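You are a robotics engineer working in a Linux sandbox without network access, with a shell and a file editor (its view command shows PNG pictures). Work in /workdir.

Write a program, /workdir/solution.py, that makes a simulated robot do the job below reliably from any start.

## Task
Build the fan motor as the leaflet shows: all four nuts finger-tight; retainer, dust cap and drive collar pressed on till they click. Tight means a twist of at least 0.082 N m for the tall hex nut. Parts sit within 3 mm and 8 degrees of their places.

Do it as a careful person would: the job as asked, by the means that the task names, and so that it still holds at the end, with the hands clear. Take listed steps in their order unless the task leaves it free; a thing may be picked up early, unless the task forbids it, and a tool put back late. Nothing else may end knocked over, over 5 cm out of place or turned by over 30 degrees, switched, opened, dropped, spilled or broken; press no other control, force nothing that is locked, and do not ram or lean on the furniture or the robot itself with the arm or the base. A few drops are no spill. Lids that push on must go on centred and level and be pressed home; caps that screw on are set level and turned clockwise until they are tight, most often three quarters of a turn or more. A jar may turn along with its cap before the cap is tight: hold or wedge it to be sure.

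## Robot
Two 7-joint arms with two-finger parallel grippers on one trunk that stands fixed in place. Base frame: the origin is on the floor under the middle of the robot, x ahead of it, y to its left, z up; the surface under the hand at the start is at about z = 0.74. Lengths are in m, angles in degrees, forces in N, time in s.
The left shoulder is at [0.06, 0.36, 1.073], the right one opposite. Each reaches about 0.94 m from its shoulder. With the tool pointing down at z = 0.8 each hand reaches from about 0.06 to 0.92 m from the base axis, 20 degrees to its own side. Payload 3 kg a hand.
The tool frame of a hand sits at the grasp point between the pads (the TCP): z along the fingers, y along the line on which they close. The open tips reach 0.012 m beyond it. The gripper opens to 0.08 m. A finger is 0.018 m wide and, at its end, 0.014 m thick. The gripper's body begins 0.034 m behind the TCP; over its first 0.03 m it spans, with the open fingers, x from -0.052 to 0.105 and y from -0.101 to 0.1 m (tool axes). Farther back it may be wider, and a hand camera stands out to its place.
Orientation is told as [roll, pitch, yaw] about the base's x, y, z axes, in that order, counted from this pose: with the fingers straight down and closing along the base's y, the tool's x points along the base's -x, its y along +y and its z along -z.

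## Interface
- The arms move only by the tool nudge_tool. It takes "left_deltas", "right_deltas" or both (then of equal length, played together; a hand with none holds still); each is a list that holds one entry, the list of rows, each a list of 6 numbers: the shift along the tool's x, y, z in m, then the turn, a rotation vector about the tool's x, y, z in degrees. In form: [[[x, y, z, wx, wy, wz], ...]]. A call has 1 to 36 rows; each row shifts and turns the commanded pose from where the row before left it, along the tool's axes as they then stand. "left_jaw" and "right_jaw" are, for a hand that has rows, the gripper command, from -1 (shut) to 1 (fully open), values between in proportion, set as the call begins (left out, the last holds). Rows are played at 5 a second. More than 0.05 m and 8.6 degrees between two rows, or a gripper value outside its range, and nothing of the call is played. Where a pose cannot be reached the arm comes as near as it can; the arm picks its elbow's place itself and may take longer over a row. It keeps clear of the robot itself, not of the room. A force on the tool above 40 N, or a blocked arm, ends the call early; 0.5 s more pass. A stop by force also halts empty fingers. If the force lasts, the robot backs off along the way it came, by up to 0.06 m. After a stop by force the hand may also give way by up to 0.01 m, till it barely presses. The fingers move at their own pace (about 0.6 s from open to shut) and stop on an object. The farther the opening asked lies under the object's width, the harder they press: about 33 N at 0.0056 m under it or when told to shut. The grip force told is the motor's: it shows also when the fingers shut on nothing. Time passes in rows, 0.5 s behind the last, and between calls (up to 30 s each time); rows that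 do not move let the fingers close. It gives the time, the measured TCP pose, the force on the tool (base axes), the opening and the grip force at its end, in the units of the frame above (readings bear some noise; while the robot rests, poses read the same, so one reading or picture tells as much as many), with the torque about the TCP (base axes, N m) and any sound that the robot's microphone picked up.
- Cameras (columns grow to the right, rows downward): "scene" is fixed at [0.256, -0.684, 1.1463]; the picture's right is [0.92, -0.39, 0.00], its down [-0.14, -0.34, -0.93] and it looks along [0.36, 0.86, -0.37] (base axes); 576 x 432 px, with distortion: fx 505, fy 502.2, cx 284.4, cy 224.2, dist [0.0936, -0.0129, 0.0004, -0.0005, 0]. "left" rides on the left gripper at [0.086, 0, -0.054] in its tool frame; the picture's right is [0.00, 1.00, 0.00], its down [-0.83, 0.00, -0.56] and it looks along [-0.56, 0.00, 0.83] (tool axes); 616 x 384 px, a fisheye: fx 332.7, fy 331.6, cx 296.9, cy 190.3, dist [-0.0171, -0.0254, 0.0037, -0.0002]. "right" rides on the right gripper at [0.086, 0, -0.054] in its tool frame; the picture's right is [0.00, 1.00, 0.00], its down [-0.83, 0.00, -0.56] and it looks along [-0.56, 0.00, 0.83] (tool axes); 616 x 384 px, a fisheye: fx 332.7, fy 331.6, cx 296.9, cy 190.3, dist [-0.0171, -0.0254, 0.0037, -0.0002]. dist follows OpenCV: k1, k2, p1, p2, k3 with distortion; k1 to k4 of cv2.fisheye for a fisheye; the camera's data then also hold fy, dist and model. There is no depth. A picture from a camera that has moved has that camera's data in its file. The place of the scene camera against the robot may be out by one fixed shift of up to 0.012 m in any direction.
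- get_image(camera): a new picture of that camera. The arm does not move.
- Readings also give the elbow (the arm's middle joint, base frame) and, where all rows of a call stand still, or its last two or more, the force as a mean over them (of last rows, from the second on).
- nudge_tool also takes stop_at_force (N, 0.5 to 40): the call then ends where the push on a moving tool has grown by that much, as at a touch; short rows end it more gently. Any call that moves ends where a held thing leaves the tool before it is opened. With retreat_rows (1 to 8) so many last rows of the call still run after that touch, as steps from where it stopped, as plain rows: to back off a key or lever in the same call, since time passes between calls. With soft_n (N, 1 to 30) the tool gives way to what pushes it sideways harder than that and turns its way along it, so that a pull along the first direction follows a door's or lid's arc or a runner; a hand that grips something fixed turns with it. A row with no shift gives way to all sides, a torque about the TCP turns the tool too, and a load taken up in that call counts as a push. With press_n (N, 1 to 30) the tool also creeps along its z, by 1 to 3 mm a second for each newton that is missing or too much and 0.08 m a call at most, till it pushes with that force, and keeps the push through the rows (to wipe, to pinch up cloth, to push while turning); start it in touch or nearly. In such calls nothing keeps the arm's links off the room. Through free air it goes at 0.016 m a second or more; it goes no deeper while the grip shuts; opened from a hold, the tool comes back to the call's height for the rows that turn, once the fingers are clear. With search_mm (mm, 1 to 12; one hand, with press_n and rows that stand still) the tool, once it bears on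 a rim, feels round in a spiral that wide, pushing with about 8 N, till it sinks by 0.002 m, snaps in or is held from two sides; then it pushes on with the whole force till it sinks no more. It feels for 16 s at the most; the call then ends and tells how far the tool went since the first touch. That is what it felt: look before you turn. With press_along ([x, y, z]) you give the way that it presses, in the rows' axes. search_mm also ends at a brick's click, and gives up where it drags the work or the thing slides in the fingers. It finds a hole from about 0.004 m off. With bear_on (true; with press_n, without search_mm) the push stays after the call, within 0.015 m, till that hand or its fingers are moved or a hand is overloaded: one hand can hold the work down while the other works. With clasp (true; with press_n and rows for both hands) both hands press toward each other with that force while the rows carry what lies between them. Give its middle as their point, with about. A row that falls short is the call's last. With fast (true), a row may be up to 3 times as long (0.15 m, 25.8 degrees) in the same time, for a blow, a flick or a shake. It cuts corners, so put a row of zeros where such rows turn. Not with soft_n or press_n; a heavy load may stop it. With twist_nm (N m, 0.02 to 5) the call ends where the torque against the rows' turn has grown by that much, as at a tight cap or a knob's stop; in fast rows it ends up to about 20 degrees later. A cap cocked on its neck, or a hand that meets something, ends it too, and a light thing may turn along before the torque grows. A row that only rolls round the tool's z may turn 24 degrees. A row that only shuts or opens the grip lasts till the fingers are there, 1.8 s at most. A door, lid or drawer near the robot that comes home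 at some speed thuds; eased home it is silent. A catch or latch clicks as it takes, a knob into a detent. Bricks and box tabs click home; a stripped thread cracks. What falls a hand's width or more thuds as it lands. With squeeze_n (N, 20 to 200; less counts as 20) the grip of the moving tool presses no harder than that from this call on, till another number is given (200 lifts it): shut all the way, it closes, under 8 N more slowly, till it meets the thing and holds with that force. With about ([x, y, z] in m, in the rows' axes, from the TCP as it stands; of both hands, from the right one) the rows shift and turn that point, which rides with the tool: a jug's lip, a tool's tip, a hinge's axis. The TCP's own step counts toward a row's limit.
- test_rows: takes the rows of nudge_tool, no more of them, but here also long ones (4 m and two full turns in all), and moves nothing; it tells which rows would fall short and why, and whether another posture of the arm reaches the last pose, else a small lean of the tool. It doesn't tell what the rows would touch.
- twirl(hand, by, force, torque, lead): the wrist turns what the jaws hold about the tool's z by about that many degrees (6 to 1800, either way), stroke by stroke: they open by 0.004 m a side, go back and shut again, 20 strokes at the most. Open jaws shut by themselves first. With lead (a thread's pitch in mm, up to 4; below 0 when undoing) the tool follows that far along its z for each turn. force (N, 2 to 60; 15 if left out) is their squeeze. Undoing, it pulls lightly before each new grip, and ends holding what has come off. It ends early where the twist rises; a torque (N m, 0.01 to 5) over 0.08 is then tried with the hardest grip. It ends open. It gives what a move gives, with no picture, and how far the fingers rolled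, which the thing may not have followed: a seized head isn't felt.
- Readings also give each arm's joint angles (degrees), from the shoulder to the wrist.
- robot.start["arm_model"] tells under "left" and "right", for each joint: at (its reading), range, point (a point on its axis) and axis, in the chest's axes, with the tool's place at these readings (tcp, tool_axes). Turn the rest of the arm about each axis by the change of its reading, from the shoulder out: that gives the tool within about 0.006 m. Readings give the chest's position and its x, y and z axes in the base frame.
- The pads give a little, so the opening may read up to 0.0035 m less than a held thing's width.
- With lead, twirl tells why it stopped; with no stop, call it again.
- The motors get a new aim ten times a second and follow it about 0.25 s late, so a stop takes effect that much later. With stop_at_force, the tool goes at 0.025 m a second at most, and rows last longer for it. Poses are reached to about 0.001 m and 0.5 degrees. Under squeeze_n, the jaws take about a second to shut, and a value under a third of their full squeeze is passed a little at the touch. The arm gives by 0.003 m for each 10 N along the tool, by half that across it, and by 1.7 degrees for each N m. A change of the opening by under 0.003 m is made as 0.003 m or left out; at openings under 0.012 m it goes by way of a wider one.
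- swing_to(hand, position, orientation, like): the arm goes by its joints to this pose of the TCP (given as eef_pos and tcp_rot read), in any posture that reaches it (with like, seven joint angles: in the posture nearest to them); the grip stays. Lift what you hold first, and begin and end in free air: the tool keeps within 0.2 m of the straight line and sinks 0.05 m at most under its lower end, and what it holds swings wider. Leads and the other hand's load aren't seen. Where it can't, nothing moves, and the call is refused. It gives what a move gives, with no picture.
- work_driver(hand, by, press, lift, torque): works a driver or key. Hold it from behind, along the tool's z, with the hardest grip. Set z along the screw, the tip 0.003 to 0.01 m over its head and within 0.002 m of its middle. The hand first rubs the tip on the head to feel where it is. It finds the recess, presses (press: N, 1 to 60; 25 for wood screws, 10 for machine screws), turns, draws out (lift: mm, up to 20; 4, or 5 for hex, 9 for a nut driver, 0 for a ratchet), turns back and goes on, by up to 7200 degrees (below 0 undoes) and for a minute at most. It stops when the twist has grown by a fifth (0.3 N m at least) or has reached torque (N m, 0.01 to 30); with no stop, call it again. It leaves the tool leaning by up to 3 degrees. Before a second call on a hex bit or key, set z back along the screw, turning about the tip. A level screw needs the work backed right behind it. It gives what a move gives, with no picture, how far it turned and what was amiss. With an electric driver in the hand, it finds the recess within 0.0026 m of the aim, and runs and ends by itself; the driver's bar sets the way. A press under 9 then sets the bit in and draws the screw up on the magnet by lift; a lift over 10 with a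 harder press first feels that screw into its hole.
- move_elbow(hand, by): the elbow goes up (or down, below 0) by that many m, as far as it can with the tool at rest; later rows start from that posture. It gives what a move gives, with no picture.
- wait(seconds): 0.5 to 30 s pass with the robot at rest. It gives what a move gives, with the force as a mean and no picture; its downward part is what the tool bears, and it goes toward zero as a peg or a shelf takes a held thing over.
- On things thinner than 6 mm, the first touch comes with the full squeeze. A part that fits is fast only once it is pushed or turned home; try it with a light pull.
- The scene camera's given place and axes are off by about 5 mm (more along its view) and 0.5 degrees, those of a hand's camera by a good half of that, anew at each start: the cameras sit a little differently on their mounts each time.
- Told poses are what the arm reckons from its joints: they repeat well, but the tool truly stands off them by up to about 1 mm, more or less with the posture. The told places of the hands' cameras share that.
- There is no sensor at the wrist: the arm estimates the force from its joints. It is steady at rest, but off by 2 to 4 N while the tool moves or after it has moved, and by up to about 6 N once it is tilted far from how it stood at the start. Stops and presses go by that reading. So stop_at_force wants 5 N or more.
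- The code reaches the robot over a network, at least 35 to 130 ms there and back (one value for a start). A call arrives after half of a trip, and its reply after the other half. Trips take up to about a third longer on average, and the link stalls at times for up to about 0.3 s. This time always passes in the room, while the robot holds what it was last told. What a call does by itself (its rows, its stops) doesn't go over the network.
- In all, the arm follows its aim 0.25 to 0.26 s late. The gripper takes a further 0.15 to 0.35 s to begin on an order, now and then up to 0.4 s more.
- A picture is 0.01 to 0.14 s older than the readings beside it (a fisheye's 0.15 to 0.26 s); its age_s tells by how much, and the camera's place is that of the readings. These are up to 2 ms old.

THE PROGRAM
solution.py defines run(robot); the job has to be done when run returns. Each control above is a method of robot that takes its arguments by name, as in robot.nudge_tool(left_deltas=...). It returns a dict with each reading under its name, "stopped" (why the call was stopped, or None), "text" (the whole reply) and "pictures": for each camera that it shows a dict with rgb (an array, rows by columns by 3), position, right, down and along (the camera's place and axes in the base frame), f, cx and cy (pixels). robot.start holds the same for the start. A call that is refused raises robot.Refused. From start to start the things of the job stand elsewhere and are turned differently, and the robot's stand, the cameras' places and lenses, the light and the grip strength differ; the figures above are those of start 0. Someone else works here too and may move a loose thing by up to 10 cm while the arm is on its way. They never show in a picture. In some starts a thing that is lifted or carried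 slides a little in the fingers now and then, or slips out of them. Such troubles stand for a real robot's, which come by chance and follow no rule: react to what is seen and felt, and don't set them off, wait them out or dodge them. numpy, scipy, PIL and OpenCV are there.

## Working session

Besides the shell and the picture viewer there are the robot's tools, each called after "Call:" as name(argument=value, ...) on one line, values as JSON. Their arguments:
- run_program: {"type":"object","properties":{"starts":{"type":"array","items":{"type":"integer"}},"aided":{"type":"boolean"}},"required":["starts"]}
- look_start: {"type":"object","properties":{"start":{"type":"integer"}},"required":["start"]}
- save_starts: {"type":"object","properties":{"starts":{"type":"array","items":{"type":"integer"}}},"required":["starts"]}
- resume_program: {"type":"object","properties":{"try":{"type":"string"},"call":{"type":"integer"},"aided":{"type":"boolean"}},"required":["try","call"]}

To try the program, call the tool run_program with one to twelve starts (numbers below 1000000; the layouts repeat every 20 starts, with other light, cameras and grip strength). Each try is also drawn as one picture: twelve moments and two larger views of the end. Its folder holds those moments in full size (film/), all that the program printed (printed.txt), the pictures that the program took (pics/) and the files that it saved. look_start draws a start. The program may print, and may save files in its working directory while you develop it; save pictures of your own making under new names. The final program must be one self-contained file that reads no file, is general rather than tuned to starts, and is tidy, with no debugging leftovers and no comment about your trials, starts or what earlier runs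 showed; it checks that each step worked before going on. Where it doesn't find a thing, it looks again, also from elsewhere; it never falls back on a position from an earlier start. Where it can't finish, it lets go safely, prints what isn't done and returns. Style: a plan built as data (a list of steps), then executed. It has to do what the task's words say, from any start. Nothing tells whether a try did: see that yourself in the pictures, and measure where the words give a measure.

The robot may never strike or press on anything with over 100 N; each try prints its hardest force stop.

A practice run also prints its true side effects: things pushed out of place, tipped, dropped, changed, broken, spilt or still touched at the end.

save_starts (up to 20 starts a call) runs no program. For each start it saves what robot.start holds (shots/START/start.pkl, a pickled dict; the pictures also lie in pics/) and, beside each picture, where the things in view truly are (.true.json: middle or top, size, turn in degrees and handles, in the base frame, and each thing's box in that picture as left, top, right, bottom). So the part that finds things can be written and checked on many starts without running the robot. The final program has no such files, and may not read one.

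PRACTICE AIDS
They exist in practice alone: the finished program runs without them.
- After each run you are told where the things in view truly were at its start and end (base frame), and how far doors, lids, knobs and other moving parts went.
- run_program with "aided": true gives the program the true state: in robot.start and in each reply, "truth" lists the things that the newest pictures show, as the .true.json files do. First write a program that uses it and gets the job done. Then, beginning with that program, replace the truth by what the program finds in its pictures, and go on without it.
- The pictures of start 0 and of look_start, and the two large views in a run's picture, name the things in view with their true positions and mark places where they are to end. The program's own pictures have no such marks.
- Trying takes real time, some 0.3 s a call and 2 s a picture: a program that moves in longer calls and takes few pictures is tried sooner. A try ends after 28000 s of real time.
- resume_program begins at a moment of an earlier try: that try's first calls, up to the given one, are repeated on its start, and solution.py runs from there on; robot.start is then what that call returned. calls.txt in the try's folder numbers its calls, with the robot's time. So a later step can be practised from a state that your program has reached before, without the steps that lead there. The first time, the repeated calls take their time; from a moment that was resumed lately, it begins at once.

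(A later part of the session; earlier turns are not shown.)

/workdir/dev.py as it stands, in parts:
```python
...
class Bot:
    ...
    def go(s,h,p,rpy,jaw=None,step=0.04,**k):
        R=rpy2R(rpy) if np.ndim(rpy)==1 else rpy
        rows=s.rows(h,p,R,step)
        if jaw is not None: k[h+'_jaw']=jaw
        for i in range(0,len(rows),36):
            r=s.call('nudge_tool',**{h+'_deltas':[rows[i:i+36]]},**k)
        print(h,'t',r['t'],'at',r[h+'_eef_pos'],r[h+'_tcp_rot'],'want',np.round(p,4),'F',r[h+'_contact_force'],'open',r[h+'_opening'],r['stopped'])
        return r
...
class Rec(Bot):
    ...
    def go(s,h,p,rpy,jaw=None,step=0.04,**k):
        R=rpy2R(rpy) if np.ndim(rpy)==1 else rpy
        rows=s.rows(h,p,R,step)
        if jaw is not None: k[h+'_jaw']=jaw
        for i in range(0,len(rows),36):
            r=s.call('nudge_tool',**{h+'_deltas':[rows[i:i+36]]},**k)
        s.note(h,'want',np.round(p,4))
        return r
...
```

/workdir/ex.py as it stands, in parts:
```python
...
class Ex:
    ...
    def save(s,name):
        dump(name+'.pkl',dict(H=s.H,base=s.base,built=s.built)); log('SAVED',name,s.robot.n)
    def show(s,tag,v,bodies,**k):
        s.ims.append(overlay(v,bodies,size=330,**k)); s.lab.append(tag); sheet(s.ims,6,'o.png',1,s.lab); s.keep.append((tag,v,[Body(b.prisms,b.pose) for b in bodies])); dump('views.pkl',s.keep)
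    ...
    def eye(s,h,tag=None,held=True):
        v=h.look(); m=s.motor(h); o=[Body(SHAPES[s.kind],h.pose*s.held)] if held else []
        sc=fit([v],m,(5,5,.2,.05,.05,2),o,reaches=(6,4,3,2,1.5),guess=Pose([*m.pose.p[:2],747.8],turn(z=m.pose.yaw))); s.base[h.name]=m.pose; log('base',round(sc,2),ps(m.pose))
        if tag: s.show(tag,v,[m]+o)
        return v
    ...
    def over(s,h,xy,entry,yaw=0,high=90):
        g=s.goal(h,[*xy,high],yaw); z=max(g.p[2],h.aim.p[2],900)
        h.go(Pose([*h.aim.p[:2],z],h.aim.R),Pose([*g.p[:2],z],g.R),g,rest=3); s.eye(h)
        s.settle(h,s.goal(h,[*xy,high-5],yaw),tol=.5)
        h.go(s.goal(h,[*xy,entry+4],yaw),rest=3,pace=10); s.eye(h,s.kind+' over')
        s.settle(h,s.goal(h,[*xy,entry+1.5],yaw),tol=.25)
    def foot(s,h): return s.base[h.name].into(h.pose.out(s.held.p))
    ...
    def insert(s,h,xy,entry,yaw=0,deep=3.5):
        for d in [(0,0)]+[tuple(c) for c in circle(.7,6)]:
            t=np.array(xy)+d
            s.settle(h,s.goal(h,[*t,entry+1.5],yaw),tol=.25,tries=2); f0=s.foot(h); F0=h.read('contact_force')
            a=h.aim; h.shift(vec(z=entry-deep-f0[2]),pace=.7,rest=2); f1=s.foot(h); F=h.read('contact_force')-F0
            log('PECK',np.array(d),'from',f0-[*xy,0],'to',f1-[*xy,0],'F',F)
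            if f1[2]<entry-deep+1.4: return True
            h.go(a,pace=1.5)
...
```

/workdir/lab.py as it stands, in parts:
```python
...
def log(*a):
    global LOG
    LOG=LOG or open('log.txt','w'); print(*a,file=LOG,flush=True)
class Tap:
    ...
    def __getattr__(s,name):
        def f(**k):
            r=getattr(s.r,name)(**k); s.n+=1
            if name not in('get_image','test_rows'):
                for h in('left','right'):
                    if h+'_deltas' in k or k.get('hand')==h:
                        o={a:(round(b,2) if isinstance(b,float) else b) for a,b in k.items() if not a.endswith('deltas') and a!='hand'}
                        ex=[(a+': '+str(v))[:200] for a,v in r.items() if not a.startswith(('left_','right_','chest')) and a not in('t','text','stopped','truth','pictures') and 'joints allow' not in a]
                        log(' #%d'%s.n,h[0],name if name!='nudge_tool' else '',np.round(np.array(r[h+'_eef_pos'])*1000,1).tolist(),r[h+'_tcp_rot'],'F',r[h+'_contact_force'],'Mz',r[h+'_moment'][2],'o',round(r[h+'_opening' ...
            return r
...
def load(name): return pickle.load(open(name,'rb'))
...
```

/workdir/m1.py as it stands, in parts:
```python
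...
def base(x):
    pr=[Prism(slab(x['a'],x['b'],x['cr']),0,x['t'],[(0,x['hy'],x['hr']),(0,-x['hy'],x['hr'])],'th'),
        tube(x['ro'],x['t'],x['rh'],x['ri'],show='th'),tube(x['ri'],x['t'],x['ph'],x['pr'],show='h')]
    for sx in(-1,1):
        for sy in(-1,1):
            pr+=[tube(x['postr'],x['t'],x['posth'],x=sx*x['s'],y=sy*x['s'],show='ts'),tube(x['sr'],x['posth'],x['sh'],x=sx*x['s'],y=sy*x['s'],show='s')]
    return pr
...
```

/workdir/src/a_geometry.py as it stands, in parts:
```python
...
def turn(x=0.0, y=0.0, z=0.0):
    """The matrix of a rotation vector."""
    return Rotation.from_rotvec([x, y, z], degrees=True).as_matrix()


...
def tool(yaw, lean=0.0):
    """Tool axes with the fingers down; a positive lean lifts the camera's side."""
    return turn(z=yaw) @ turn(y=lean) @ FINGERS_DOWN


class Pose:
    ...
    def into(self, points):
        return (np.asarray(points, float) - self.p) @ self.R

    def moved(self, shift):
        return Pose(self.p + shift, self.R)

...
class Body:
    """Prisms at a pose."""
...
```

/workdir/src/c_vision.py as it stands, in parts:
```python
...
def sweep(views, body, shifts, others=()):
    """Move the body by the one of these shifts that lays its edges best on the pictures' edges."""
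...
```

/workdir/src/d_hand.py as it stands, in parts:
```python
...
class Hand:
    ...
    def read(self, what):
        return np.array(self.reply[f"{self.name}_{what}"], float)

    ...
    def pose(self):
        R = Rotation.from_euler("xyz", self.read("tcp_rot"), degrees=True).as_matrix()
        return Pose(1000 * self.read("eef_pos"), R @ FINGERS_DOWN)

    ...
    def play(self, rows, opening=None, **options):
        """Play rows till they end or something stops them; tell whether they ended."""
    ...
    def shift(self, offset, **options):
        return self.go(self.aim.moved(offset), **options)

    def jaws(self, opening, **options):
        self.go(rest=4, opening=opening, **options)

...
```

View /workdir/runs/017_start0/o.png

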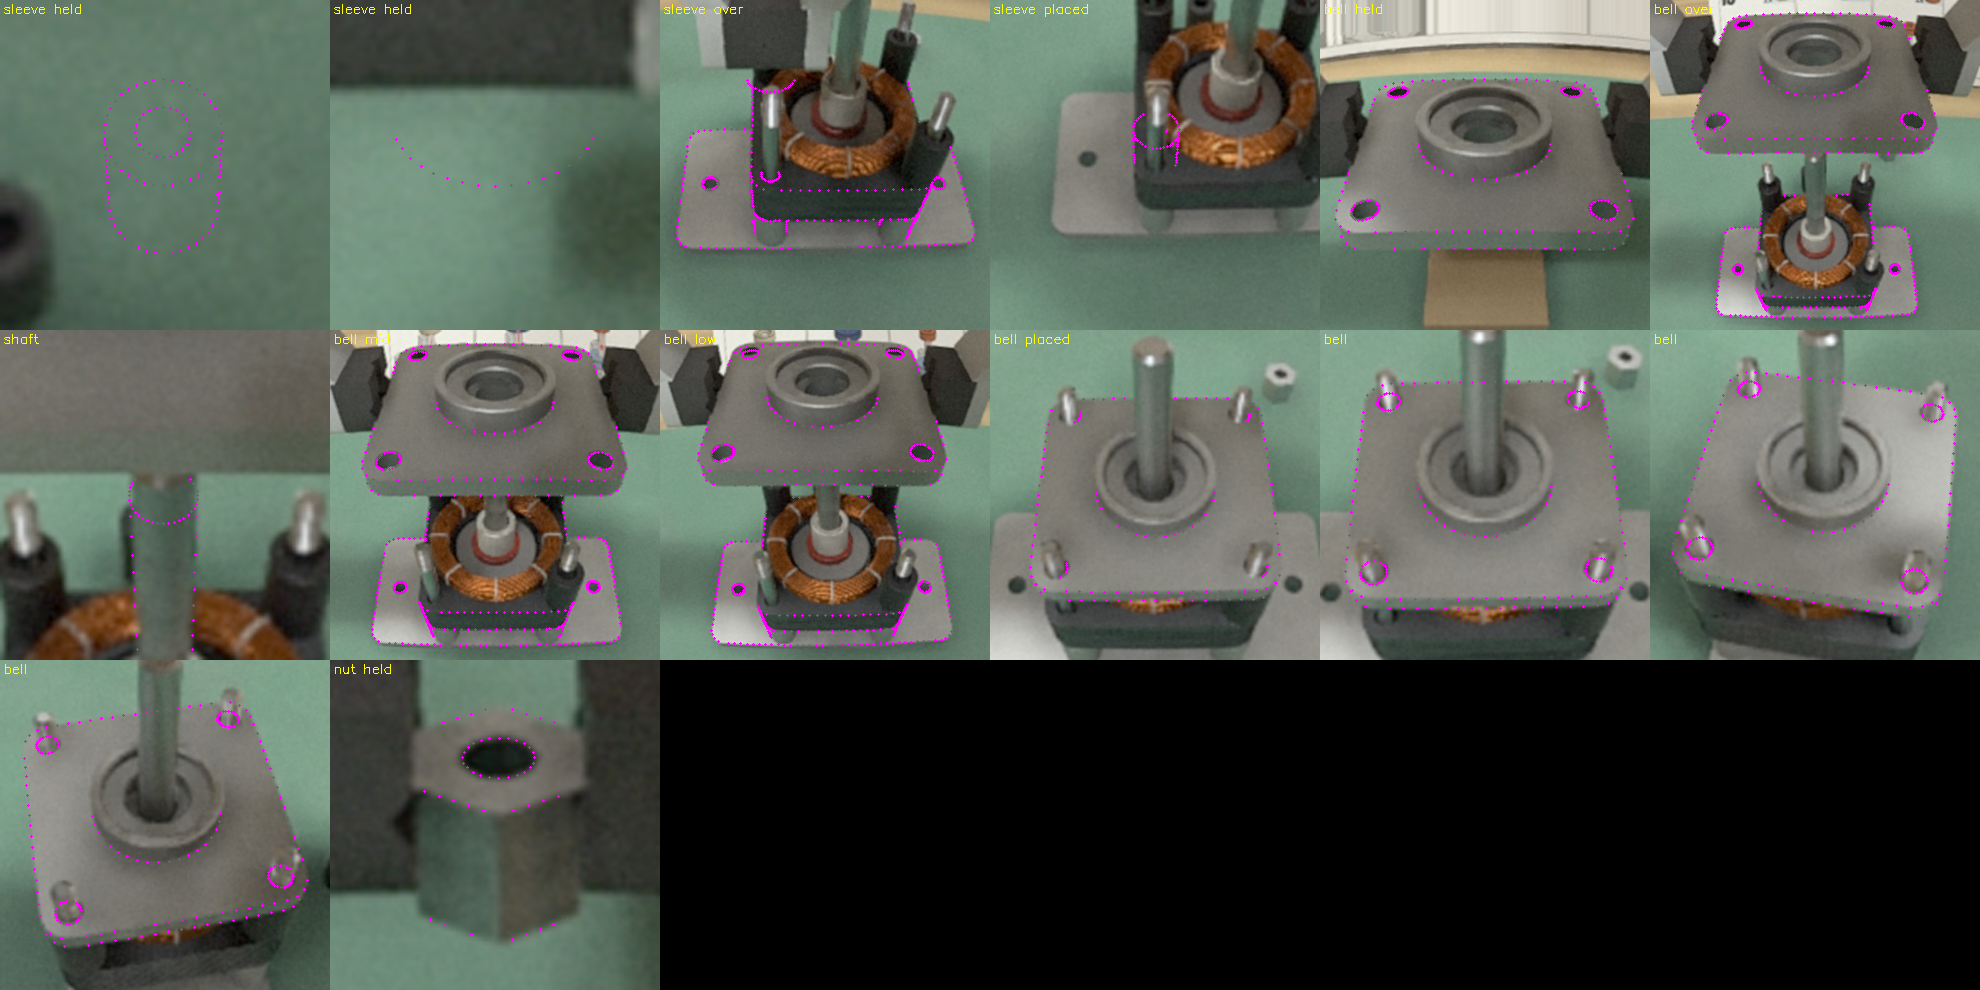

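```bash
cd /workdir && sed -i "s/and 'joints allow' not in a\]/and 'joints allow' not in a and 'stops so far' not in a]/" lab.py && tail -2 runs/017_start0/calls.txt
cat > solution.py <<'E'
import sys
sys.path.insert(0,'/workdir')
from ex import *
def run(robot):
    e=Ex(robot,'/workdir/runs/017_start0/s10a.pkl'); L,R=e.H['left'],e.H['right']
    e.kind='nut'; e.held=Pose([-0.14,-0.1,16.37],R.pose.R.T@turn(z=-116.11))
    xy=STUDS[1]; Y=80
    e.over(R,xy,75.6,yaw=Y,high=120)
    for k in range(7):
        R.shift(vec(z=-1.2),pace=.7,rest=2); log('foot',e.foot(R)-[*xy,0],R.read('contact_force'))
        if R.read('contact_force')[2]>5: break
    v=e.eye(R); e.show('on',v,[],at=R.pose.out(e.held.p),r=70); e.save('s10b')
    for k in range(4):
        R.go(Pose(R.aim.p,turn(z=-15)@R.aim.R),rest=2); log('turned',e.foot(R)-[*xy,0],R.read('contact_force'),R.read('moment'))
    v=e.eye(R); e.show('t',v,[],at=R.pose.out(e.held.p),r=70)
    R.jaws(20); R.go(Pose(R.aim.p,turn(z=60)@R.aim.R),rest=3); v=e.eye(R,held=False); e.show('open',v,[],at=R.pose.out(e.held.p),r=70); e.save('s10c')
    for k in range(3):
        R.reply=e.robot.twirl(hand='right',by=180,lead=0.8,torque=0.1); log(R.reply['text'].split('chest axes')[-1][60:])
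        v=e.eye(R,held=False); e.show('tw',v,[],at=R.pose.out(e.held.p),r=70)
E
```

```text
430 669.4 s nudge_tool
431 669.6 s get_image
```

Call:
resume_program(try="runs/017_start0", call=430)

```text
start 0: the program ran to its end; ended at 792 s after 32 calls; force stops 1, the hardest at 42 N; side effects: none; picture: runs/018_start0/film.png
truly, at the start (base frame, m): bronze bush middle [0.531, 0.106, 0.755], turned -109.0 degrees; felt ring middle [0.57, 0.469, 0.752], turned 71.0 degrees; bronze bush middle [0.652, -0.132, 0.755], turned -32.0 degrees; felt ring middle [0.536, 0.0, 0.752], turned -35.0 degrees; wound stator middle [0.479, 0.18, 0.765], turned 153.0 degrees; motor rotor middle [0.742, 0.182, 0.801], turned 45.0 degrees; thrust washer middle [0.497, 0.4, 0.757], turned -90.0 degrees; shaft spacer middle [0.642, 0.199, 0.755], turned -176.0 degrees; front end bell middle [0.627, -0.05, 0.762], turned -90.0 degrees; stud sleeve middle [0.673, 0.007, 0.757], turned -103.0 degrees; stud sleeve middle [0.428, 0.006, 0.757], turned -77.0 degrees; stud sleeve middle [0.567, -0.216, 0.757], turned 98.0 degrees; stud sleeve middle [0.702, 0.105, 0.757], turned -39.0 degrees; bush retainer middle [0.585, 0.312, 0.753], turned 135.0 degrees; tall hex nut middle [0.599, -0.249, 0.754], turned -146.0 degrees; tall hex nut middle [0.533, -0.19, 0.754], turned 160.0 degrees
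truly, at the end (base frame, m): felt ring middle [0.57, 0.469, 0.752], turned 71.0 degrees; bronze bush middle [0.652, -0.132, 0.755], turned -32.0 degrees; wound stator middle [0.649, 0.074, 0.781], turned 129.0 degrees; motor rotor middle [0.649, 0.075, 0.806], turned -1.0 degrees; thrust washer middle [0.649, 0.074, 0.792], turned -137.0 degrees; shaft spacer middle [0.648, 0.075, 0.801], turned -131.0 degrees; front end bell middle [0.648, 0.074, 0.815], turned -141.0 degrees; stud sleeve middle [0.681, 0.071, 0.799], turned 114.0 degrees; stud sleeve middle [0.616, 0.078, 0.799], turned -127.0 degrees; stud sleeve middle [0.645, 0.042, 0.799], turned 47.0 degrees; stud sleeve middle [0.716, 0.093, 0.757], turned 5.0 degrees; tall hex nut middle [0.616, 0.077, 0.823], turned -11.0 degrees; tall hex nut middle [0.533, -0.19, 0.754], turned 160.0 degrees; tall hex nut middle [0.44, -0.168, 0.754], turned 87.0 degrees; tall hex nut middle [0.731, 0.048, 0.754], turned 9.0 degrees; dust cap middle [0.456, 0.102, 0.753], turned -107.0 degrees
```

```bash
cd /workdir && grep -v '^settle' runs/018_start0/log.txt | tail -48 | cut -c1-420; sed -n '452,462p' runs/018_start0/calls.txt
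```

```text
base 0.65 [638.86 101.37 748.06] r[-0.02  0.01 -0.21]
 #7 r  [614.4, 78.0, 841.8] [-0.1, 0.0, 80.0] F [1.3, -1.5, 2.6] Mz 0.13 o 11.2 33.2  
 #8 r  [615.9, 78.4, 841.9] [-0.1, 0.0, 80.0] F [1.0, -2.8, 0.3] Mz 0.13 o 11.2 33.3  
 #9 r  [615.7, 78.4, 842.0] [-0.1, 0.0, 80.0] F [1.8, -1.8, -0.3] Mz 0.08 o 11.2 33.3  
 #10 r  [615.0, 77.7, 841.3] [-0.1, 0.0, 80.0] F [1.3, -1.9, 1.5] Mz 0.09 o 11.2 33.1  
 #11 r  [615.0, 77.7, 841.3] [-0.1, 0.0, 80.0] F [0.8, -0.9, 1.4] Mz 0.07 o 11.2 33.1  
 #12 r  [615.1, 77.8, 840.3] [-0.1, 0.0, 80.0] F [1.8, 0.0, 0.3] Mz 0.11 o 11.2 33.1  
foot [-0.34 -0.36 75.86] [1.8 0.  0.3]
 #13 r  [615.4, 78.3, 839.0] [-0.1, 0.0, 80.0] F [0.8, -1.8, 1.4] Mz 0.07 o 11.2 33.1  
foot [-0.04  0.14 74.56] [ 0.8 -1.8  1.4]
 #14 r  [615.0, 77.6, 837.0] [-0.1, 0.0, 80.0] F [0.4, -2.7, -0.5] Mz 0.09 o 11.2 33.3  
foot [-0.44 -0.56 72.56] [ 0.4 -2.7 -0.5]
 #15 r  [615.1, 77.7, 837.0] [0.0, 0.0, 80.0] F [-0.9, -4.7, 1.4] Mz 0.1 o 11.2 32.3  
foot [-0.37 -0.46 72.56] [-0.9 -4.7  1.4]
 #16 r  [615.1, 77.8, 836.9] [-0.1, 0.0, 80.0] F [-1.7, -5.4, 3.4] Mz 0.1 o 11.2 32.9  
foot [-0.34 -0.36 72.46] [-1.7 -5.4  3.4]
 #17 r  [615.1, 77.8, 836.9] [-0.1, 0.0, 80.0] F [-2.9, -6.5, 6.9] Mz 0.08 o 11.2 33.3  
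foot [-0.34 -0.36 72.46] [-2.9 -6.5  6.9]
base 0.68 [638.69 101.77 748.04] r[-0.01  0.03 -0.34]
SAVED s10b 18
 #19 r  [615.0, 77.8, 836.9] [-0.1, 0.0, 65.1] F [-2.0, -6.4, 4.3] Mz 0.08 o 11.2 32.8  
turned [-0.21 -0.86 72.48] [-2.  -6.4  4.3] [0.24 0.31 0.08]
 #20 r  [615.0, 77.9, 836.8] [-0.1, -0.1, 50.1] F [-2.6, -5.5, 5.9] Mz 0.14 o 11.2 32.6  
turned [-0.18 -0.78 72.38] [-2.6 -5.5  5.9] [0.18 0.26 0.14]
 #21 r  [614.9, 78.0, 836.8] [-0.1, -0.1, 34.9] F [-1.8, -4.8, 5.6] Mz 0.23 o 11.2 33.2  
turned [-0.27 -0.74 72.38] [-1.8 -4.8  5.6] [0.03 0.32 0.23]
 #22 r  [614.9, 78.1, 836.7] [-0.1, -0.1, 20.0] F [-1.4, -4.2, 6.1] Mz 0.19 o 11.2 33.6  
turned [-0.28 -0.7  72.28] [-1.4 -4.2  6.1] [0.05 0.35 0.19]
base 0.68 [638.47 101.5  748.17] r[-0.06  0.1  -0.45]
 #24 r  [614.9, 78.1, 836.7] [-0.1, -0.1, 20.0] F [1.9, -1.3, 1.2] Mz 0.21 o 19.9 0.1 {'right_jaw': -0.5} 
 #25 r  [615.3, 77.6, 833.6] [0.0, 0.0, 79.9] F [1.3, -2.5, 2.9] Mz 0.08 o 19.9 0.2  
base 0.63 [639.16 101.45 747.81] r[-0.02  0.02 -0.36]
SAVED s10c 26
 #27 r twirl [614.5, 78.4, 833.9] [0.0, -0.1, -23.5] F [1.2, -2.4, 0.6] Mz 0.07 o 19.6 0.1 {'by': 180, 'lead': 0.8, 'torque': 0.1} ['fingers rolled: 180.0', 'strokes: 5']
so far: 1, the hardest at 42 N
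fingers rolled: 180.0
strokes: 5
base 0.21 [638.98 100.83 747.85] r[0.01 0.02 0.93]
 #29 r twirl [615.9, 78.0, 833.2] [-0.3, -0.9, -35.0] F [1.1, -3.1, 0.8] Mz 0.12 o 19.6 0.1 {'by': 180, 'lead': 0.8, 'torque': 0.1} ['fingers rolled: 180.0', 'strokes: 5']
so far: 1, the hardest at 42 N
fingers rolled: 180.0
strokes: 5
base 0.19 [639.4   99.86 747.69] r[ 0.02 -0.02  1.67]
 #31 r twirl [616.3, 77.3, 833.0] [-0.7, -1.0, -40.6] F [0.8, -1.6, 2.1] Mz 0.01 o 19.6 0.0 {'by': 180, 'lead': 0.8, 'torque': 0.1} ['fingers rolled: 180.0', 'strokes: 3']
so far: 1, the hardest at 42 N
fingers rolled: 180.0
strokes: 3
base 0.19 [639.83  99.6  747.54] r[ 0.02 -0.03  1.  ]
452 700.8 s nudge_tool
453 700.9 s get_image
454 703.1 s nudge_tool
455 705.9 s nudge_tool
456 706.1 s get_image
457 733.0 s twirl
458 733.2 s get_image
459 766.5 s twirl
460 766.6 s get_image
461 791.5 s twirl
462 791.6 s get_image
```

View /workdir/runs/018_start0/o.png

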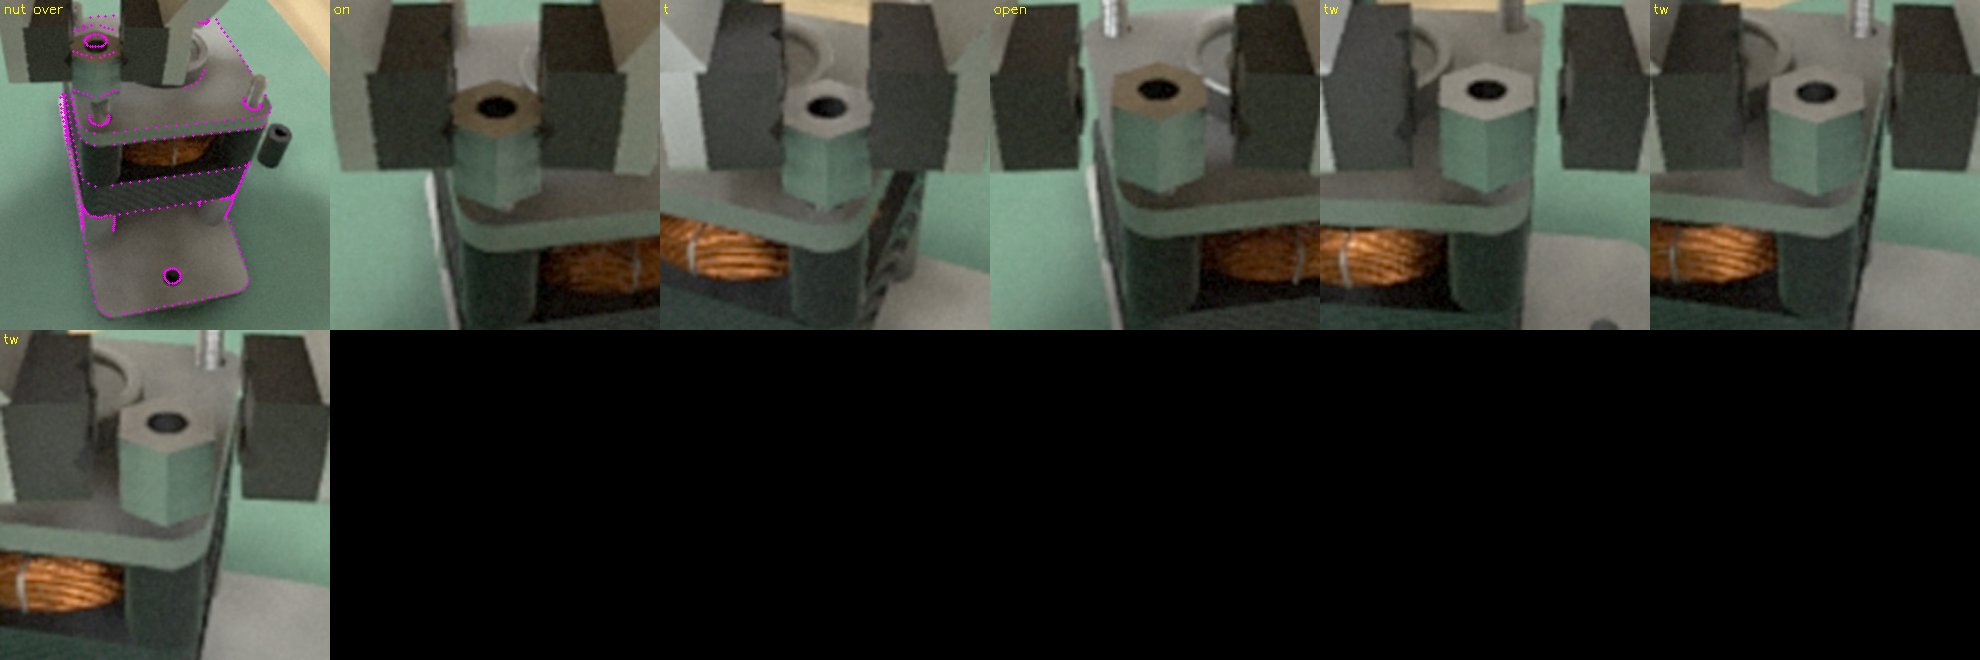

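```bash
cd /workdir && grep -n "stopped" runs/018_start0/log.txt | cut -c1-330; head -4 runs/018_start0/log.txt | cut -c1-200
cat > solution.py <<'E'
import sys
sys.path.insert(0,'/workdir')
from ex import *
def run(robot):
    e=Ex(robot,'/workdir/runs/017_start0/s10a.pkl'); L,R=e.H['left'],e.H['right']
    e.base=load('/workdir/runs/018_start0/s10c.pkl')['base']
    xy=STUDS[1]; Z=[[0.]*6]
    def nut(tag):
        R.go(rest=2); v=e.eye(R,held=False); B=e.base['right']
        b=Body(SHAPES['nut'],B*Pose([*xy,69],turn(z=R.pose.yaw-B.yaw))); sweep([v],b,np.outer(np.arange(-5,5,.25),UP)); sc=fit([v],b,(.3,.3,3,1,1,10))
        log('NUT',tag,round(sc,2),B.into(b.pose.p),'yaw vs hand',round(b.pose.yaw-R.pose.yaw,1),'base',B.p,round(B.yaw,2)); e.show(tag,v,[b],r=70); return B.into(b.pose.p)[2]
    z=nut('0')
    for k in range(60):
        R.play(Z*5+[[0,0,0,0,0,20.]]*3+Z*2,opening=0)
        R.play(Z*4+[[0,0,0,0,0,-20.]]*3,opening=21)
        if k%3==2:
            z=nut(str(k+1)); B=e.base['right']
            if abs(B.yaw)>4: break
            want=B.p[2]+max(z+6.5,72.5)+12
            if R.pose.p[2]-want>1: R.shift(vec(z=want-R.pose.p[2]))
E
```

```text
 #1 r  [614.1, 77.7, 884.1] [-0.1, 0.0, 80.0] F [2.4, -2.4, 0.3] Mz 0.15 o 11.2 34.0  
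base 0.68 [638.73 101.31 748.01] r[-0.03  0.01 -0.39]
 #3 r  [614.4, 78.2, 878.8] [-0.1, 0.0, 80.0] F [1.0, -1.8, 2.0] Mz 0.12 o 11.2 33.1  
 #4 r  [615.3, 77.7, 879.0] [-0.1, 0.0, 80.0] F [-0.4, -0.9, 1.5] Mz 0.15 o 11.2 32.8  
```

Call:
resume_program(try="runs/018_start0", call=455)

```text
start 0: the program ran to its end; ended at 940 s after 107 calls; force stops 0; side effects: mo front is still touched; mo nut is still touched; mo rotor is still touched; picture: runs/019_start0/film.png
truly, at the start (base frame, m): bronze bush middle [0.531, 0.106, 0.755], turned -109.0 degrees; felt ring middle [0.57, 0.469, 0.752], turned 71.0 degrees; bronze bush middle [0.652, -0.132, 0.755], turned -32.0 degrees; felt ring middle [0.536, 0.0, 0.752], turned -35.0 degrees; wound stator middle [0.479, 0.18, 0.765], turned 153.0 degrees; motor rotor middle [0.742, 0.182, 0.801], turned 45.0 degrees; thrust washer middle [0.497, 0.4, 0.757], turned -90.0 degrees; shaft spacer middle [0.642, 0.199, 0.755], turned -176.0 degrees; front end bell middle [0.627, -0.05, 0.762], turned -90.0 degrees; stud sleeve middle [0.673, 0.007, 0.757], turned -103.0 degrees; stud sleeve middle [0.428, 0.006, 0.757], turned -77.0 degrees; stud sleeve middle [0.567, -0.216, 0.757], turned 98.0 degrees; stud sleeve middle [0.702, 0.105, 0.757], turned -39.0 degrees; bush retainer middle [0.585, 0.312, 0.753], turned 135.0 degrees; tall hex nut middle [0.599, -0.249, 0.754], turned -146.0 degrees; tall hex nut middle [0.533, -0.19, 0.754], turned 160.0 degrees
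truly, at the end (base frame, m): felt ring middle [0.57, 0.469, 0.752], turned 71.0 degrees; bronze bush middle [0.652, -0.132, 0.755], turned -32.0 degrees; wound stator middle [0.653, 0.066, 0.782], turned 93.0 degrees; motor rotor middle [0.654, 0.068, 0.807], turned -57.0 degrees; front end bell middle [0.653, 0.068, 0.815], turned -176.0 degrees; stud sleeve middle [0.677, 0.046, 0.8], turned 78.0 degrees; stud sleeve middle [0.629, 0.089, 0.799], turned -163.0 degrees; stud sleeve middle [0.631, 0.043, 0.8], turned 11.0 degrees; stud sleeve middle [0.716, 0.093, 0.757], turned 17.0 degrees; tall hex nut middle [0.629, 0.089, 0.82], turned 178.0 degrees; tall hex nut middle [0.533, -0.19, 0.754], turned 160.0 degrees; tall hex nut middle [0.44, -0.168, 0.754], turned 87.0 degrees; tall hex nut middle [0.731, 0.048, 0.754], turned 9.0 degrees; dust cap middle [0.456, 0.102, 0.753], turned -107.0 degrees; drive collar middle [0.763, -0.156, 0.753], turned 151.0 degrees; rear end bell middle [0.653, 0.067, 0.787], turned -177.0 degrees
```

```bash
cd /workdir && grep -v '^settle\|^base' runs/019_start0/log.txt | cut -c1-125 | sed 's/{.*//' | awk 'NR<22 || /NUT/ || NR>52' | head -90
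```

```text
 #1 r  [615.1, 77.9, 834.2] [0.0, 0.0, 79.9] F [1.4, -2.5, 2.8] Mz 0.09 o 19.9 0.0  
NUT 0 0.98 [-23.03 -23.54  69.94] yaw vs hand -0.0 base [638.99 101.81 748.24] -0.4
 #3 r  [615.0, 78.1, 834.1] [0.1, 0.0, 19.7] F [0.7, -0.5, 0.1] Mz -0.07 o 11.5 33.0 
 #4 r  [615.1, 78.2, 834.3] [-0.1, 0.1, 80.1] F [1.3, -1.8, 0.2] Mz 0.07 o 21.3 0.1 
 #5 r  [615.3, 78.1, 834.1] [0.0, 0.0, 19.7] F [0.9, -0.2, 0.9] Mz 0.12 o 11.5 33.2 
 #6 r  [615.2, 78.7, 834.3] [-0.2, 0.2, 80.4] F [1.6, -1.4, 2.3] Mz 0.03 o 21.3 0.1 
 #7 r  [615.4, 78.3, 834.0] [-0.1, 0.1, 20.0] F [1.2, 0.0, 1.5] Mz 0.05 o 11.5 32.3 
 #8 r  [614.9, 78.8, 834.4] [-0.3, 0.3, 80.1] F [-0.2, -0.9, 1.8] Mz 0.09 o 21.3 0.1 
 #9 r  [615.1, 78.7, 834.5] [-0.3, 0.2, 79.6] F [0.4, -0.3, 1.6] Mz 0.12 o 21.3 0.0  
NUT 3 0.96 [-22.99 -23.56  69.48] yaw vs hand 0.0 base [638.86 101.83 748.06] -0.35
 #11 r  [615.6, 78.4, 834.5] [-0.1, 0.2, 20.0] F [0.7, -3.1, 0.9] Mz 0.12 o 11.5 32.9 
 #12 r  [615.2, 78.9, 834.5] [-0.3, 0.3, 80.2] F [1.4, -0.8, 0.4] Mz 0.03 o 21.3 0.1 
 #13 r  [615.6, 78.4, 834.3] [-0.1, -0.2, 19.9] F [1.5, -0.5, 1.3] Mz -0.06 o 11.5 32.7 
 #14 r  [615.5, 78.8, 833.4] [-0.3, 0.0, 80.1] F [0.6, -2.1, 1.3] Mz 0.16 o 21.3 0.1 
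 #15 r  [615.8, 78.4, 834.5] [-0.3, -0.1, 20.1] F [1.8, -1.2, 1.7] Mz 0.09 o 11.5 33.1 
 #16 r  [615.9, 78.1, 834.1] [-0.2, 0.0, 79.9] F [1.2, -1.5, 1.7] Mz 0.04 o 21.3 0.0 
 #17 r  [615.9, 78.2, 834.1] [-0.2, 0.0, 79.9] F [1.2, -1.4, 1.6] Mz 0.05 o 21.3 0.1  
NUT 6 0.94 [-23.06 -23.38  68.98] yaw vs hand 0.7 base [639.03 101.72 748.13] -0.43
 #19 r  [615.5, 78.2, 833.8] [-0.1, -0.1, 19.8] F [1.9, 0.5, 1.7] Mz -0.05 o 11.5 33.0 
 #20 r  [615.6, 78.0, 834.0] [0.0, 0.0, 80.1] F [1.7, -0.7, 0.4] Mz 0.19 o 21.3 0.0 
 #21 r  [615.9, 78.3, 834.5] [0.0, 0.0, 19.8] F [0.9, -0.9, 1.7] Mz 0.15 o 11.5 33.3 
NUT 9 0.93 [-23.02 -23.43  68.75] yaw vs hand -0.5 base [638.81 101.65 747.95] -0.17
NUT 12 0.89 [-23.13 -23.43  68.31] yaw vs hand -0.6 base [638.8  101.63 748.05] -0.09
NUT 15 0.94 [-23.08 -23.55  67.96] yaw vs hand -0.5 base [639.1  101.43 748.17] -0.08
NUT 18 0.93 [-23.1  -23.44  67.48] yaw vs hand 0.9 base [638.75 101.79 748.11] -0.15
 #53 r  [615.5, 78.4, 834.2] [-0.2, 0.0, 19.9] F [0.6, -1.8, 1.7] Mz 0.06 o 11.2 32.8 
 #54 r  [614.6, 79.1, 835.3] [0.0, 0.0, 80.1] F [1.2, -1.3, 1.5] Mz -0.01 o 21.0 0.1 
 #55 r  [614.7, 78.6, 833.5] [-0.1, -0.3, 19.9] F [1.2, -1.2, 0.3] Mz 0.11 o 11.2 33.4 
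 #56 r  [616.1, 77.9, 834.1] [0.1, 0.1, 79.9] F [0.7, 0.1, 0.7] Mz 0.12 o 21.3 0.1 
 #57 r  [616.1, 78.0, 834.3] [0.0, 0.1, 79.9] F [0.8, 0.0, 0.7] Mz 0.11 o 21.3 0.1  
NUT 21 0.92 [-23.17 -23.42  66.95] yaw vs hand 0.3 base [638.37 101.52 748.06] -1.04
 #59 r  [614.8, 78.1, 833.8] [0.0, 0.1, 19.7] F [-0.6, -0.5, 2.9] Mz 0.15 o 11.2 32.9 
 #60 r  [615.1, 77.6, 834.1] [-0.3, 0.3, 80.3] F [1.8, -2.0, -0.1] Mz 0.08 o 21.0 0.1 
 #61 r  [614.8, 77.8, 834.2] [0.0, 0.0, 19.9] F [-1.7, -2.2, 1.1] Mz 0.15 o 11.2 32.8 
 #62 r  [615.6, 78.2, 834.2] [-0.3, 0.1, 80.3] F [1.9, -0.9, 1.3] Mz 0.06 o 21.0 0.1 
 #63 r  [614.5, 78.3, 833.7] [0.0, 0.2, 19.7] F [-2.5, -0.8, 0.2] Mz -0.03 o 11.2 32.5 
 #64 r  [615.6, 77.9, 834.1] [-0.3, 0.3, 80.4] F [1.9, -1.5, 0.2] Mz -0.04 o 21.0 0.0 
 #65 r  [615.7, 77.8, 834.1] [-0.3, 0.3, 79.9] F [2.8, -1.9, -0.1] Mz -0.04 o 21.0 0.0  
NUT 24 0.98 [-22.81 -23.36  66.7 ] yaw vs hand -0.5 base [638.2  100.94 748.19] -1.25
 #67 r  [615.4, 77.7, 833.5] [0.0, 0.2, 20.1] F [-1.0, -0.1, 0.8] Mz -0.06 o 11.2 32.9 
 #68 r  [615.3, 78.1, 834.2] [-0.1, 0.2, 80.3] F [0.8, -0.3, 0.7] Mz 0.06 o 21.0 0.0 
 #69 r  [615.8, 77.6, 834.5] [0.0, 0.1, 19.9] F [0.9, -1.6, 0.0] Mz 0.2 o 11.2 33.1 
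 #70 r  [615.8, 77.8, 834.2] [-0.3, 0.3, 80.1] F [-0.5, -1.7, 0.6] Mz 0.09 o 21.0 0.1 
 #71 r  [615.9, 77.5, 834.1] [-0.1, -0.2, 19.8] F [0.7, -1.6, 0.1] Mz -0.05 o 11.2 33.2 
 #72 r  [615.8, 77.9, 834.3] [0.0, -0.1, 80.2] F [1.5, -1.3, 3.0] Mz 0.08 o 21.0 0.1 
 #73 r  [616.0, 77.6, 834.5] [-0.1, -0.1, 80.0] F [1.3, -1.4, 0.9] Mz 0.15 o 21.0 0.1  
NUT 27 0.93 [-23.03 -23.25  66.18] yaw vs hand -2.0 base [639.64 100.62 748.28] -0.62
 #75 r  [615.9, 77.6, 832.8] [-0.1, -0.1, 80.0] F [1.3, -1.8, 1.9] Mz 0.15 o 21.0 0.2  
 #76 r  [616.1, 77.5, 832.6] [0.0, -0.2, 19.8] F [1.7, -1.5, 1.1] Mz 0.02 o 11.2 32.7 
 #77 r  [615.8, 77.9, 832.4] [-0.3, -0.1, 80.2] F [-0.1, -0.7, -0.9] Mz 0.08 o 21.0 0.1 
 #78 r  [616.2, 77.6, 832.5] [-0.2, -0.1, 19.8] F [1.0, -1.6, 1.2] Mz -0.08 o 11.2 32.7 
 #79 r  [615.1, 78.2, 832.8] [-0.1, 0.0, 80.5] F [1.2, -1.6, 1.6] Mz 0.15 o 21.0 0.0 
 #80 r  [615.6, 77.4, 832.7] [0.0, 0.0, 19.8] F [1.9, -1.4, 0.7] Mz 0.06 o 11.2 32.9 
 #81 r  [615.7, 77.6, 832.6] [-0.3, 0.1, 79.9] F [0.4, -1.9, 0.7] Mz -0.06 o 21.0 0.0 
 #82 r  [615.9, 77.5, 832.7] [-0.3, 0.1, 79.6] F [0.3, -1.1, 1.2] Mz -0.06 o 21.0 0.0  
NUT 30 0.92 [-23.12 -23.24  65.79] yaw vs hand -0.8 base [639.37 100.42 748.13] -0.87
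 #84 r  [615.7, 77.5, 832.6] [-0.2, 0.0, 20.0] F [0.3, -1.4, -0.3] Mz -0.01 o 11.2 33.0 
 #85 r  [616.1, 77.6, 832.6] [0.1, 0.1, 80.1] F [0.8, -1.5, 0.1] Mz 0.13 o 21.0 0.2 
 #86 r  [615.5, 77.6, 832.4] [-0.1, -0.1, 19.6] F [-1.9, 0.0, 0.6] Mz 0.04 o 11.2 32.9 
 #87 r  [615.9, 77.3, 832.4] [-0.3, 0.0, 80.2] F [1.7, 0.4, 2.0] Mz -0.01 o 21.0 0.0 
 #88 r  [615.2, 77.4, 832.3] [-0.1, 0.1, 19.6] F [-2.9, -0.6, 0.6] Mz 0.08 o 11.2 33.5 
 #89 r  [615.7, 77.3, 832.7] [-0.3, 0.3, 80.1] F [0.2, -1.8, 0.5] Mz -0.1 o 21.0 0.1 
 #90 r  [615.9, 77.3, 832.8] [-0.3, 0.2, 79.6] F [0.2, -2.6, -0.1] Mz -0.05 o 21.0 0.0  
NUT 33 0.92 [-23.01 -23.27  65.45] yaw vs hand 0.8 base [639.14 100.47 748.17] -1.1
 #92 r  [615.2, 77.5, 832.5] [-0.2, 0.0, 19.7] F [-0.4, 0.6, -0.5] Mz 0.02 o 11.2 33.5 
 #93 r  [615.8, 77.8, 832.7] [-0.2, 0.1, 80.1] F [1.3, -1.0, 0.9] Mz 0.1 o 21.0 0.1 
 #94 r  [615.4, 77.6, 832.3] [-0.1, 0.0, 20.0] F [-0.1, -1.3, 0.6] Mz -0.02 o 11.2 32.7 
 #95 r  [615.6, 77.6, 832.4] [-0.3, 0.2, 80.3] F [0.6, -0.1, 0.8] Mz 0.04 o 21.0 0.2 
 #96 r  [616.4, 77.4, 832.8] [0.0, 0.0, 20.0] F [2.5, 1.1, 1.6] Mz 0.17 o 11.2 32.9 
 #97 r  [615.4, 77.3, 832.5] [-0.3, 0.1, 80.2] F [0.7, -1.9, 0.7] Mz 0.06 o 21.3 0.1 
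 #98 r  [615.5, 77.5, 832.7] [-0.2, 0.0, 79.8] F [0.3, -2.0, 1.5] Mz 0.07 o 21.3 0.1  
NUT 36 0.97 [-23.1  -23.18  65.69] yaw vs hand 2.9 base [639.24 102.2  747.61] 2.73
 #100 r  [615.8, 76.9, 832.8] [-0.2, 0.0, 19.9] F [3.8, -2.6, 0.0] Mz 0.18 o 11.2 32.9 
 #101 r  [616.0, 77.9, 836.8] [-0.7, 0.0, 80.2] F [-2.2, -3.2, 4.1] Mz -0.08 o 21.0 0.1 
 #102 r  [615.8, 77.3, 832.3] [0.0, 0.1, 20.0] F [-0.5, -2.4, 1.7] Mz -0.13 o 0.0 26.1 
 #103 r  [616.4, 76.5, 833.3] [-0.4, 0.4, 80.3] F [2.1, -4.2, 3.0] Mz 0.05 o 21.0 0.2 
 #104 r  [615.0, 77.8, 832.2] [-0.2, -0.1, 20.0] F [1.2, 0.1, 1.1] Mz 0.0 o 0.0 25.7 
 #105 r  [616.5, 75.6, 833.1] [-0.1, 0.1, 80.1] F [0.8, -3.2, 4.0] Mz 0.05 o 21.3 0.2 
 #106 r  [616.4, 75.6, 832.9] [-0.3, 0.1, 80.2] F [1.7, -3.5, 3.3] Mz 0.04 o 21.3 0.9  
NUT 39 0.18 [-23.18 -23.21  64.69] yaw vs hand -2.2 base [638.38 101.36 747.78] 5.17
```

View /workdir/runs/019_start0/o.png

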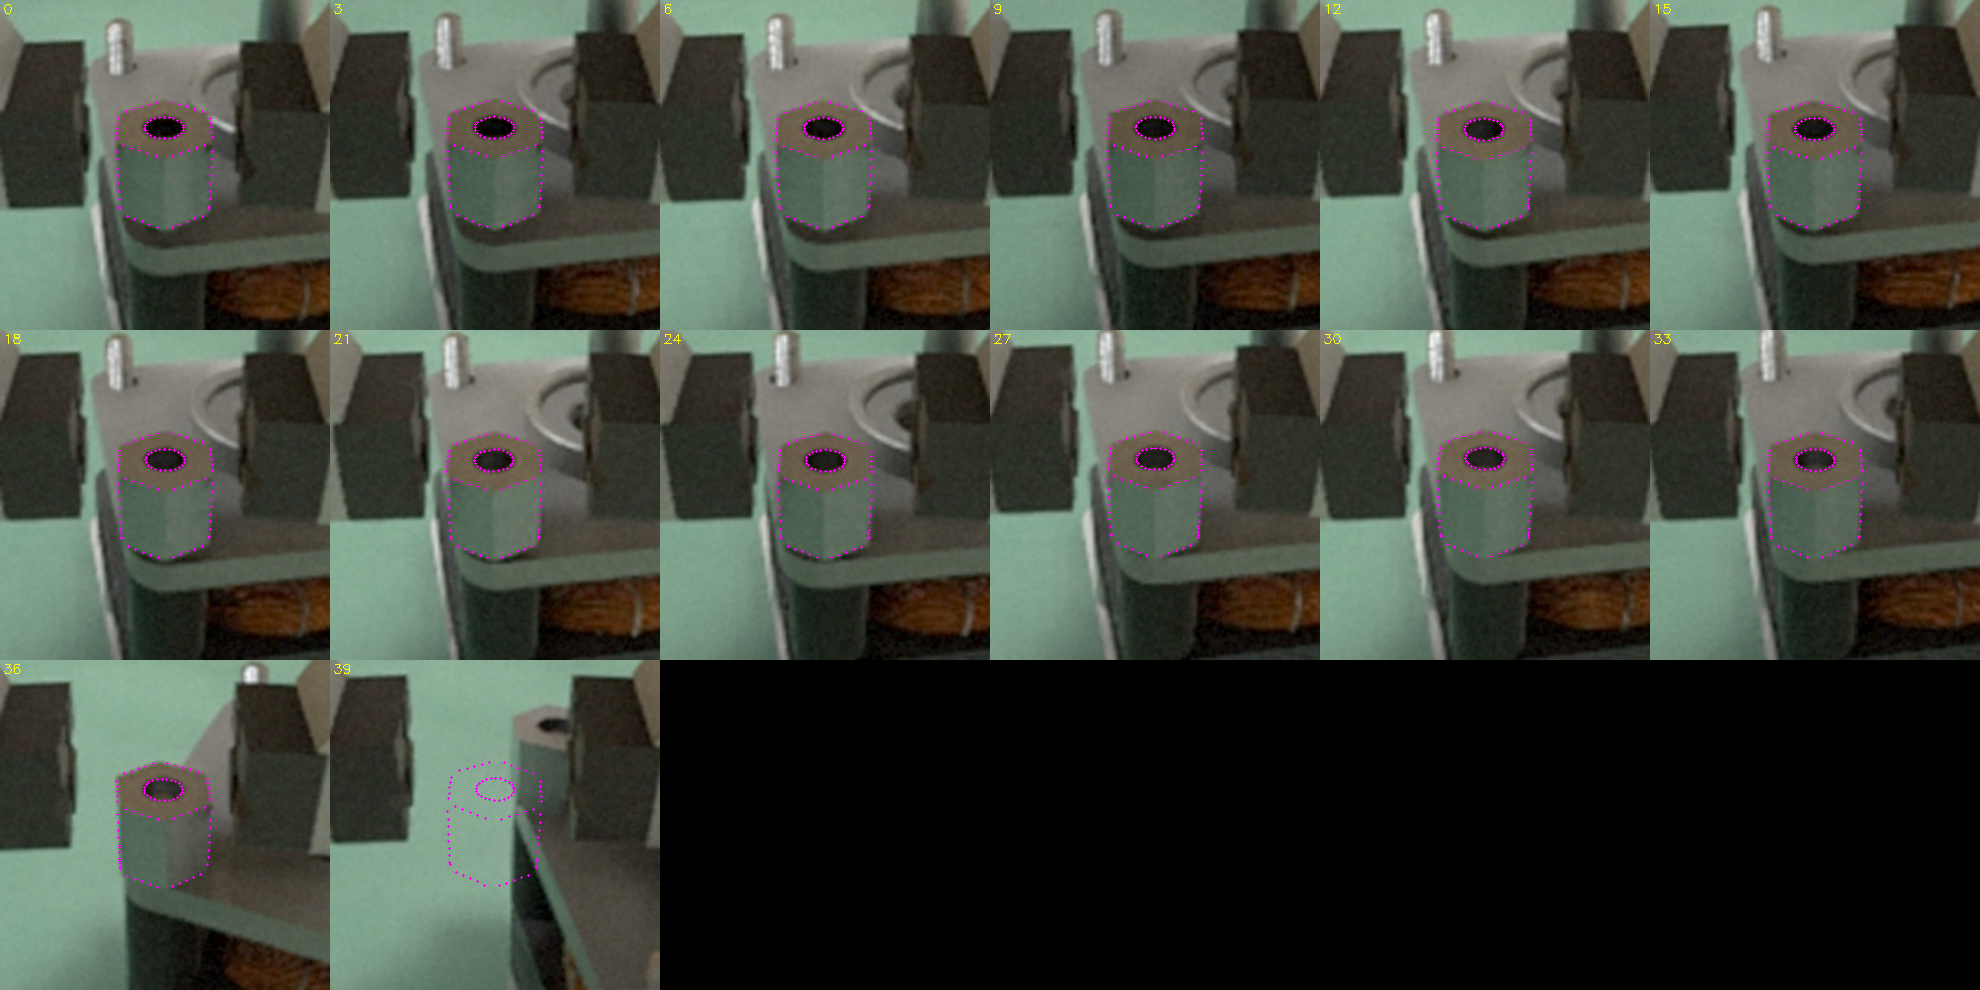

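```bash
cd /workdir && sed -n '543,548p' runs/019_start0/calls.txt
cat > solution.py <<'E'
import sys
sys.path.insert(0,'/workdir')
from ex import *
def run(robot):
    e=Ex(robot,'/workdir/runs/017_start0/s10a.pkl'); L,R=e.H['left'],e.H['right']
    e.base['right']=Pose([639.14,100.47,748.17],turn(z=-1.1))
    xy=STUDS[1]; Z=[[0.]*6]
    def nut(tag):
        v=e.eye(R,held=False); B=e.base['right']
        b=Body(SHAPES['nut'],B*Pose([*xy,65.6],turn(z=R.pose.yaw-B.yaw))); sc=fit([v],b,(.3,.3,3,1,1,10))
        log('NUT',tag,round(sc,2),B.into(b.pose.p),'yaw vs hand',round(b.pose.yaw-R.pose.yaw,1),'base',B.p,round(B.yaw,2)); e.show(tag,v,[b],r=70)
    for s in range(4):
        R.go(rest=6,opening=0); F0=R.read('contact_force')
        for k in range(4):
            F=R.read('contact_force')-F0; d=R.aim.moved(vec(F[0]*.15,F[1]*.15,-2.3)); R.go(d,pace=.8,rest=2)
        for k in range(10):
            R.go(Pose(R.aim.p,turn(z=-3)@R.aim.R),Pose(R.aim.p,turn(z=-6)@R.aim.R),rest=4); 
            if k%2: nut('%d.%d'%(s,k))
        R.go(rest=6); R.go(rest=8,opening=21); R.go(rest=6)
        R.go(Pose([615.9,77.3,832.8],tool(80)),rest=3); nut('open')
        if abs(e.base['right'].yaw)>4: break
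E
```

```text
543 901.3 s nudge_tool
544 903.6 s nudge_tool
545 904.6 s nudge_tool
546 904.8 s get_image
547 907.8 s nudge_tool
548 910.2 s nudge_tool
```

Call:
resume_program(try="runs/019_start0", call=545)

```text
start 0: the program ran to its end; ended at 1060 s after 100 calls; force stops 0; side effects: none; picture: runs/020_start0/film.png
truly, at the start (base frame, m): bronze bush middle [0.531, 0.106, 0.755], turned -109.0 degrees; felt ring middle [0.57, 0.469, 0.752], turned 71.0 degrees; bronze bush middle [0.652, -0.132, 0.755], turned -32.0 degrees; felt ring middle [0.536, 0.0, 0.752], turned -35.0 degrees; wound stator middle [0.479, 0.18, 0.765], turned 153.0 degrees; motor rotor middle [0.742, 0.182, 0.801], turned 45.0 degrees; thrust washer middle [0.497, 0.4, 0.757], turned -90.0 degrees; shaft spacer middle [0.642, 0.199, 0.755], turned -176.0 degrees; front end bell middle [0.627, -0.05, 0.762], turned -90.0 degrees; stud sleeve middle [0.673, 0.007, 0.757], turned -103.0 degrees; stud sleeve middle [0.428, 0.006, 0.757], turned -77.0 degrees; stud sleeve middle [0.567, -0.216, 0.757], turned 98.0 degrees; stud sleeve middle [0.702, 0.105, 0.757], turned -39.0 degrees; bush retainer middle [0.585, 0.312, 0.753], turned 135.0 degrees; tall hex nut middle [0.599, -0.249, 0.754], turned -146.0 degrees; tall hex nut middle [0.533, -0.19, 0.754], turned 160.0 degrees
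truly, at the end (base frame, m): felt ring middle [0.571, 0.47, 0.752], turned 71.0 degrees; bronze bush middle [0.653, -0.131, 0.755], turned -32.0 degrees; wound stator middle [0.64, 0.101, 0.781], turned 179.0 degrees; motor rotor middle [0.64, 0.101, 0.806], turned 45.0 degrees; front end bell middle [0.64, 0.101, 0.815], turned -90.0 degrees; stud sleeve middle [0.663, 0.124, 0.799], turned 165.0 degrees; stud sleeve middle [0.617, 0.078, 0.799], turned -77.0 degrees; stud sleeve middle [0.663, 0.078, 0.799], turned 99.0 degrees; stud sleeve middle [0.703, 0.106, 0.757], turned -39.0 degrees; tall hex nut middle [0.616, 0.078, 0.82], turned -119.0 degrees; tall hex nut middle [0.534, -0.189, 0.754], turned 160.0 degrees; tall hex nut middle [0.441, -0.167, 0.754], turned 87.0 degrees; tall hex nut middle [0.732, 0.049, 0.754], turned 9.0 degrees; dust cap middle [0.457, 0.103, 0.753], turned -107.0 degrees; drive collar middle [0.764, -0.155, 0.753], turned 151.0 degrees; rear end bell middle [0.64, 0.101, 0.786], turned -91.0 degrees
```

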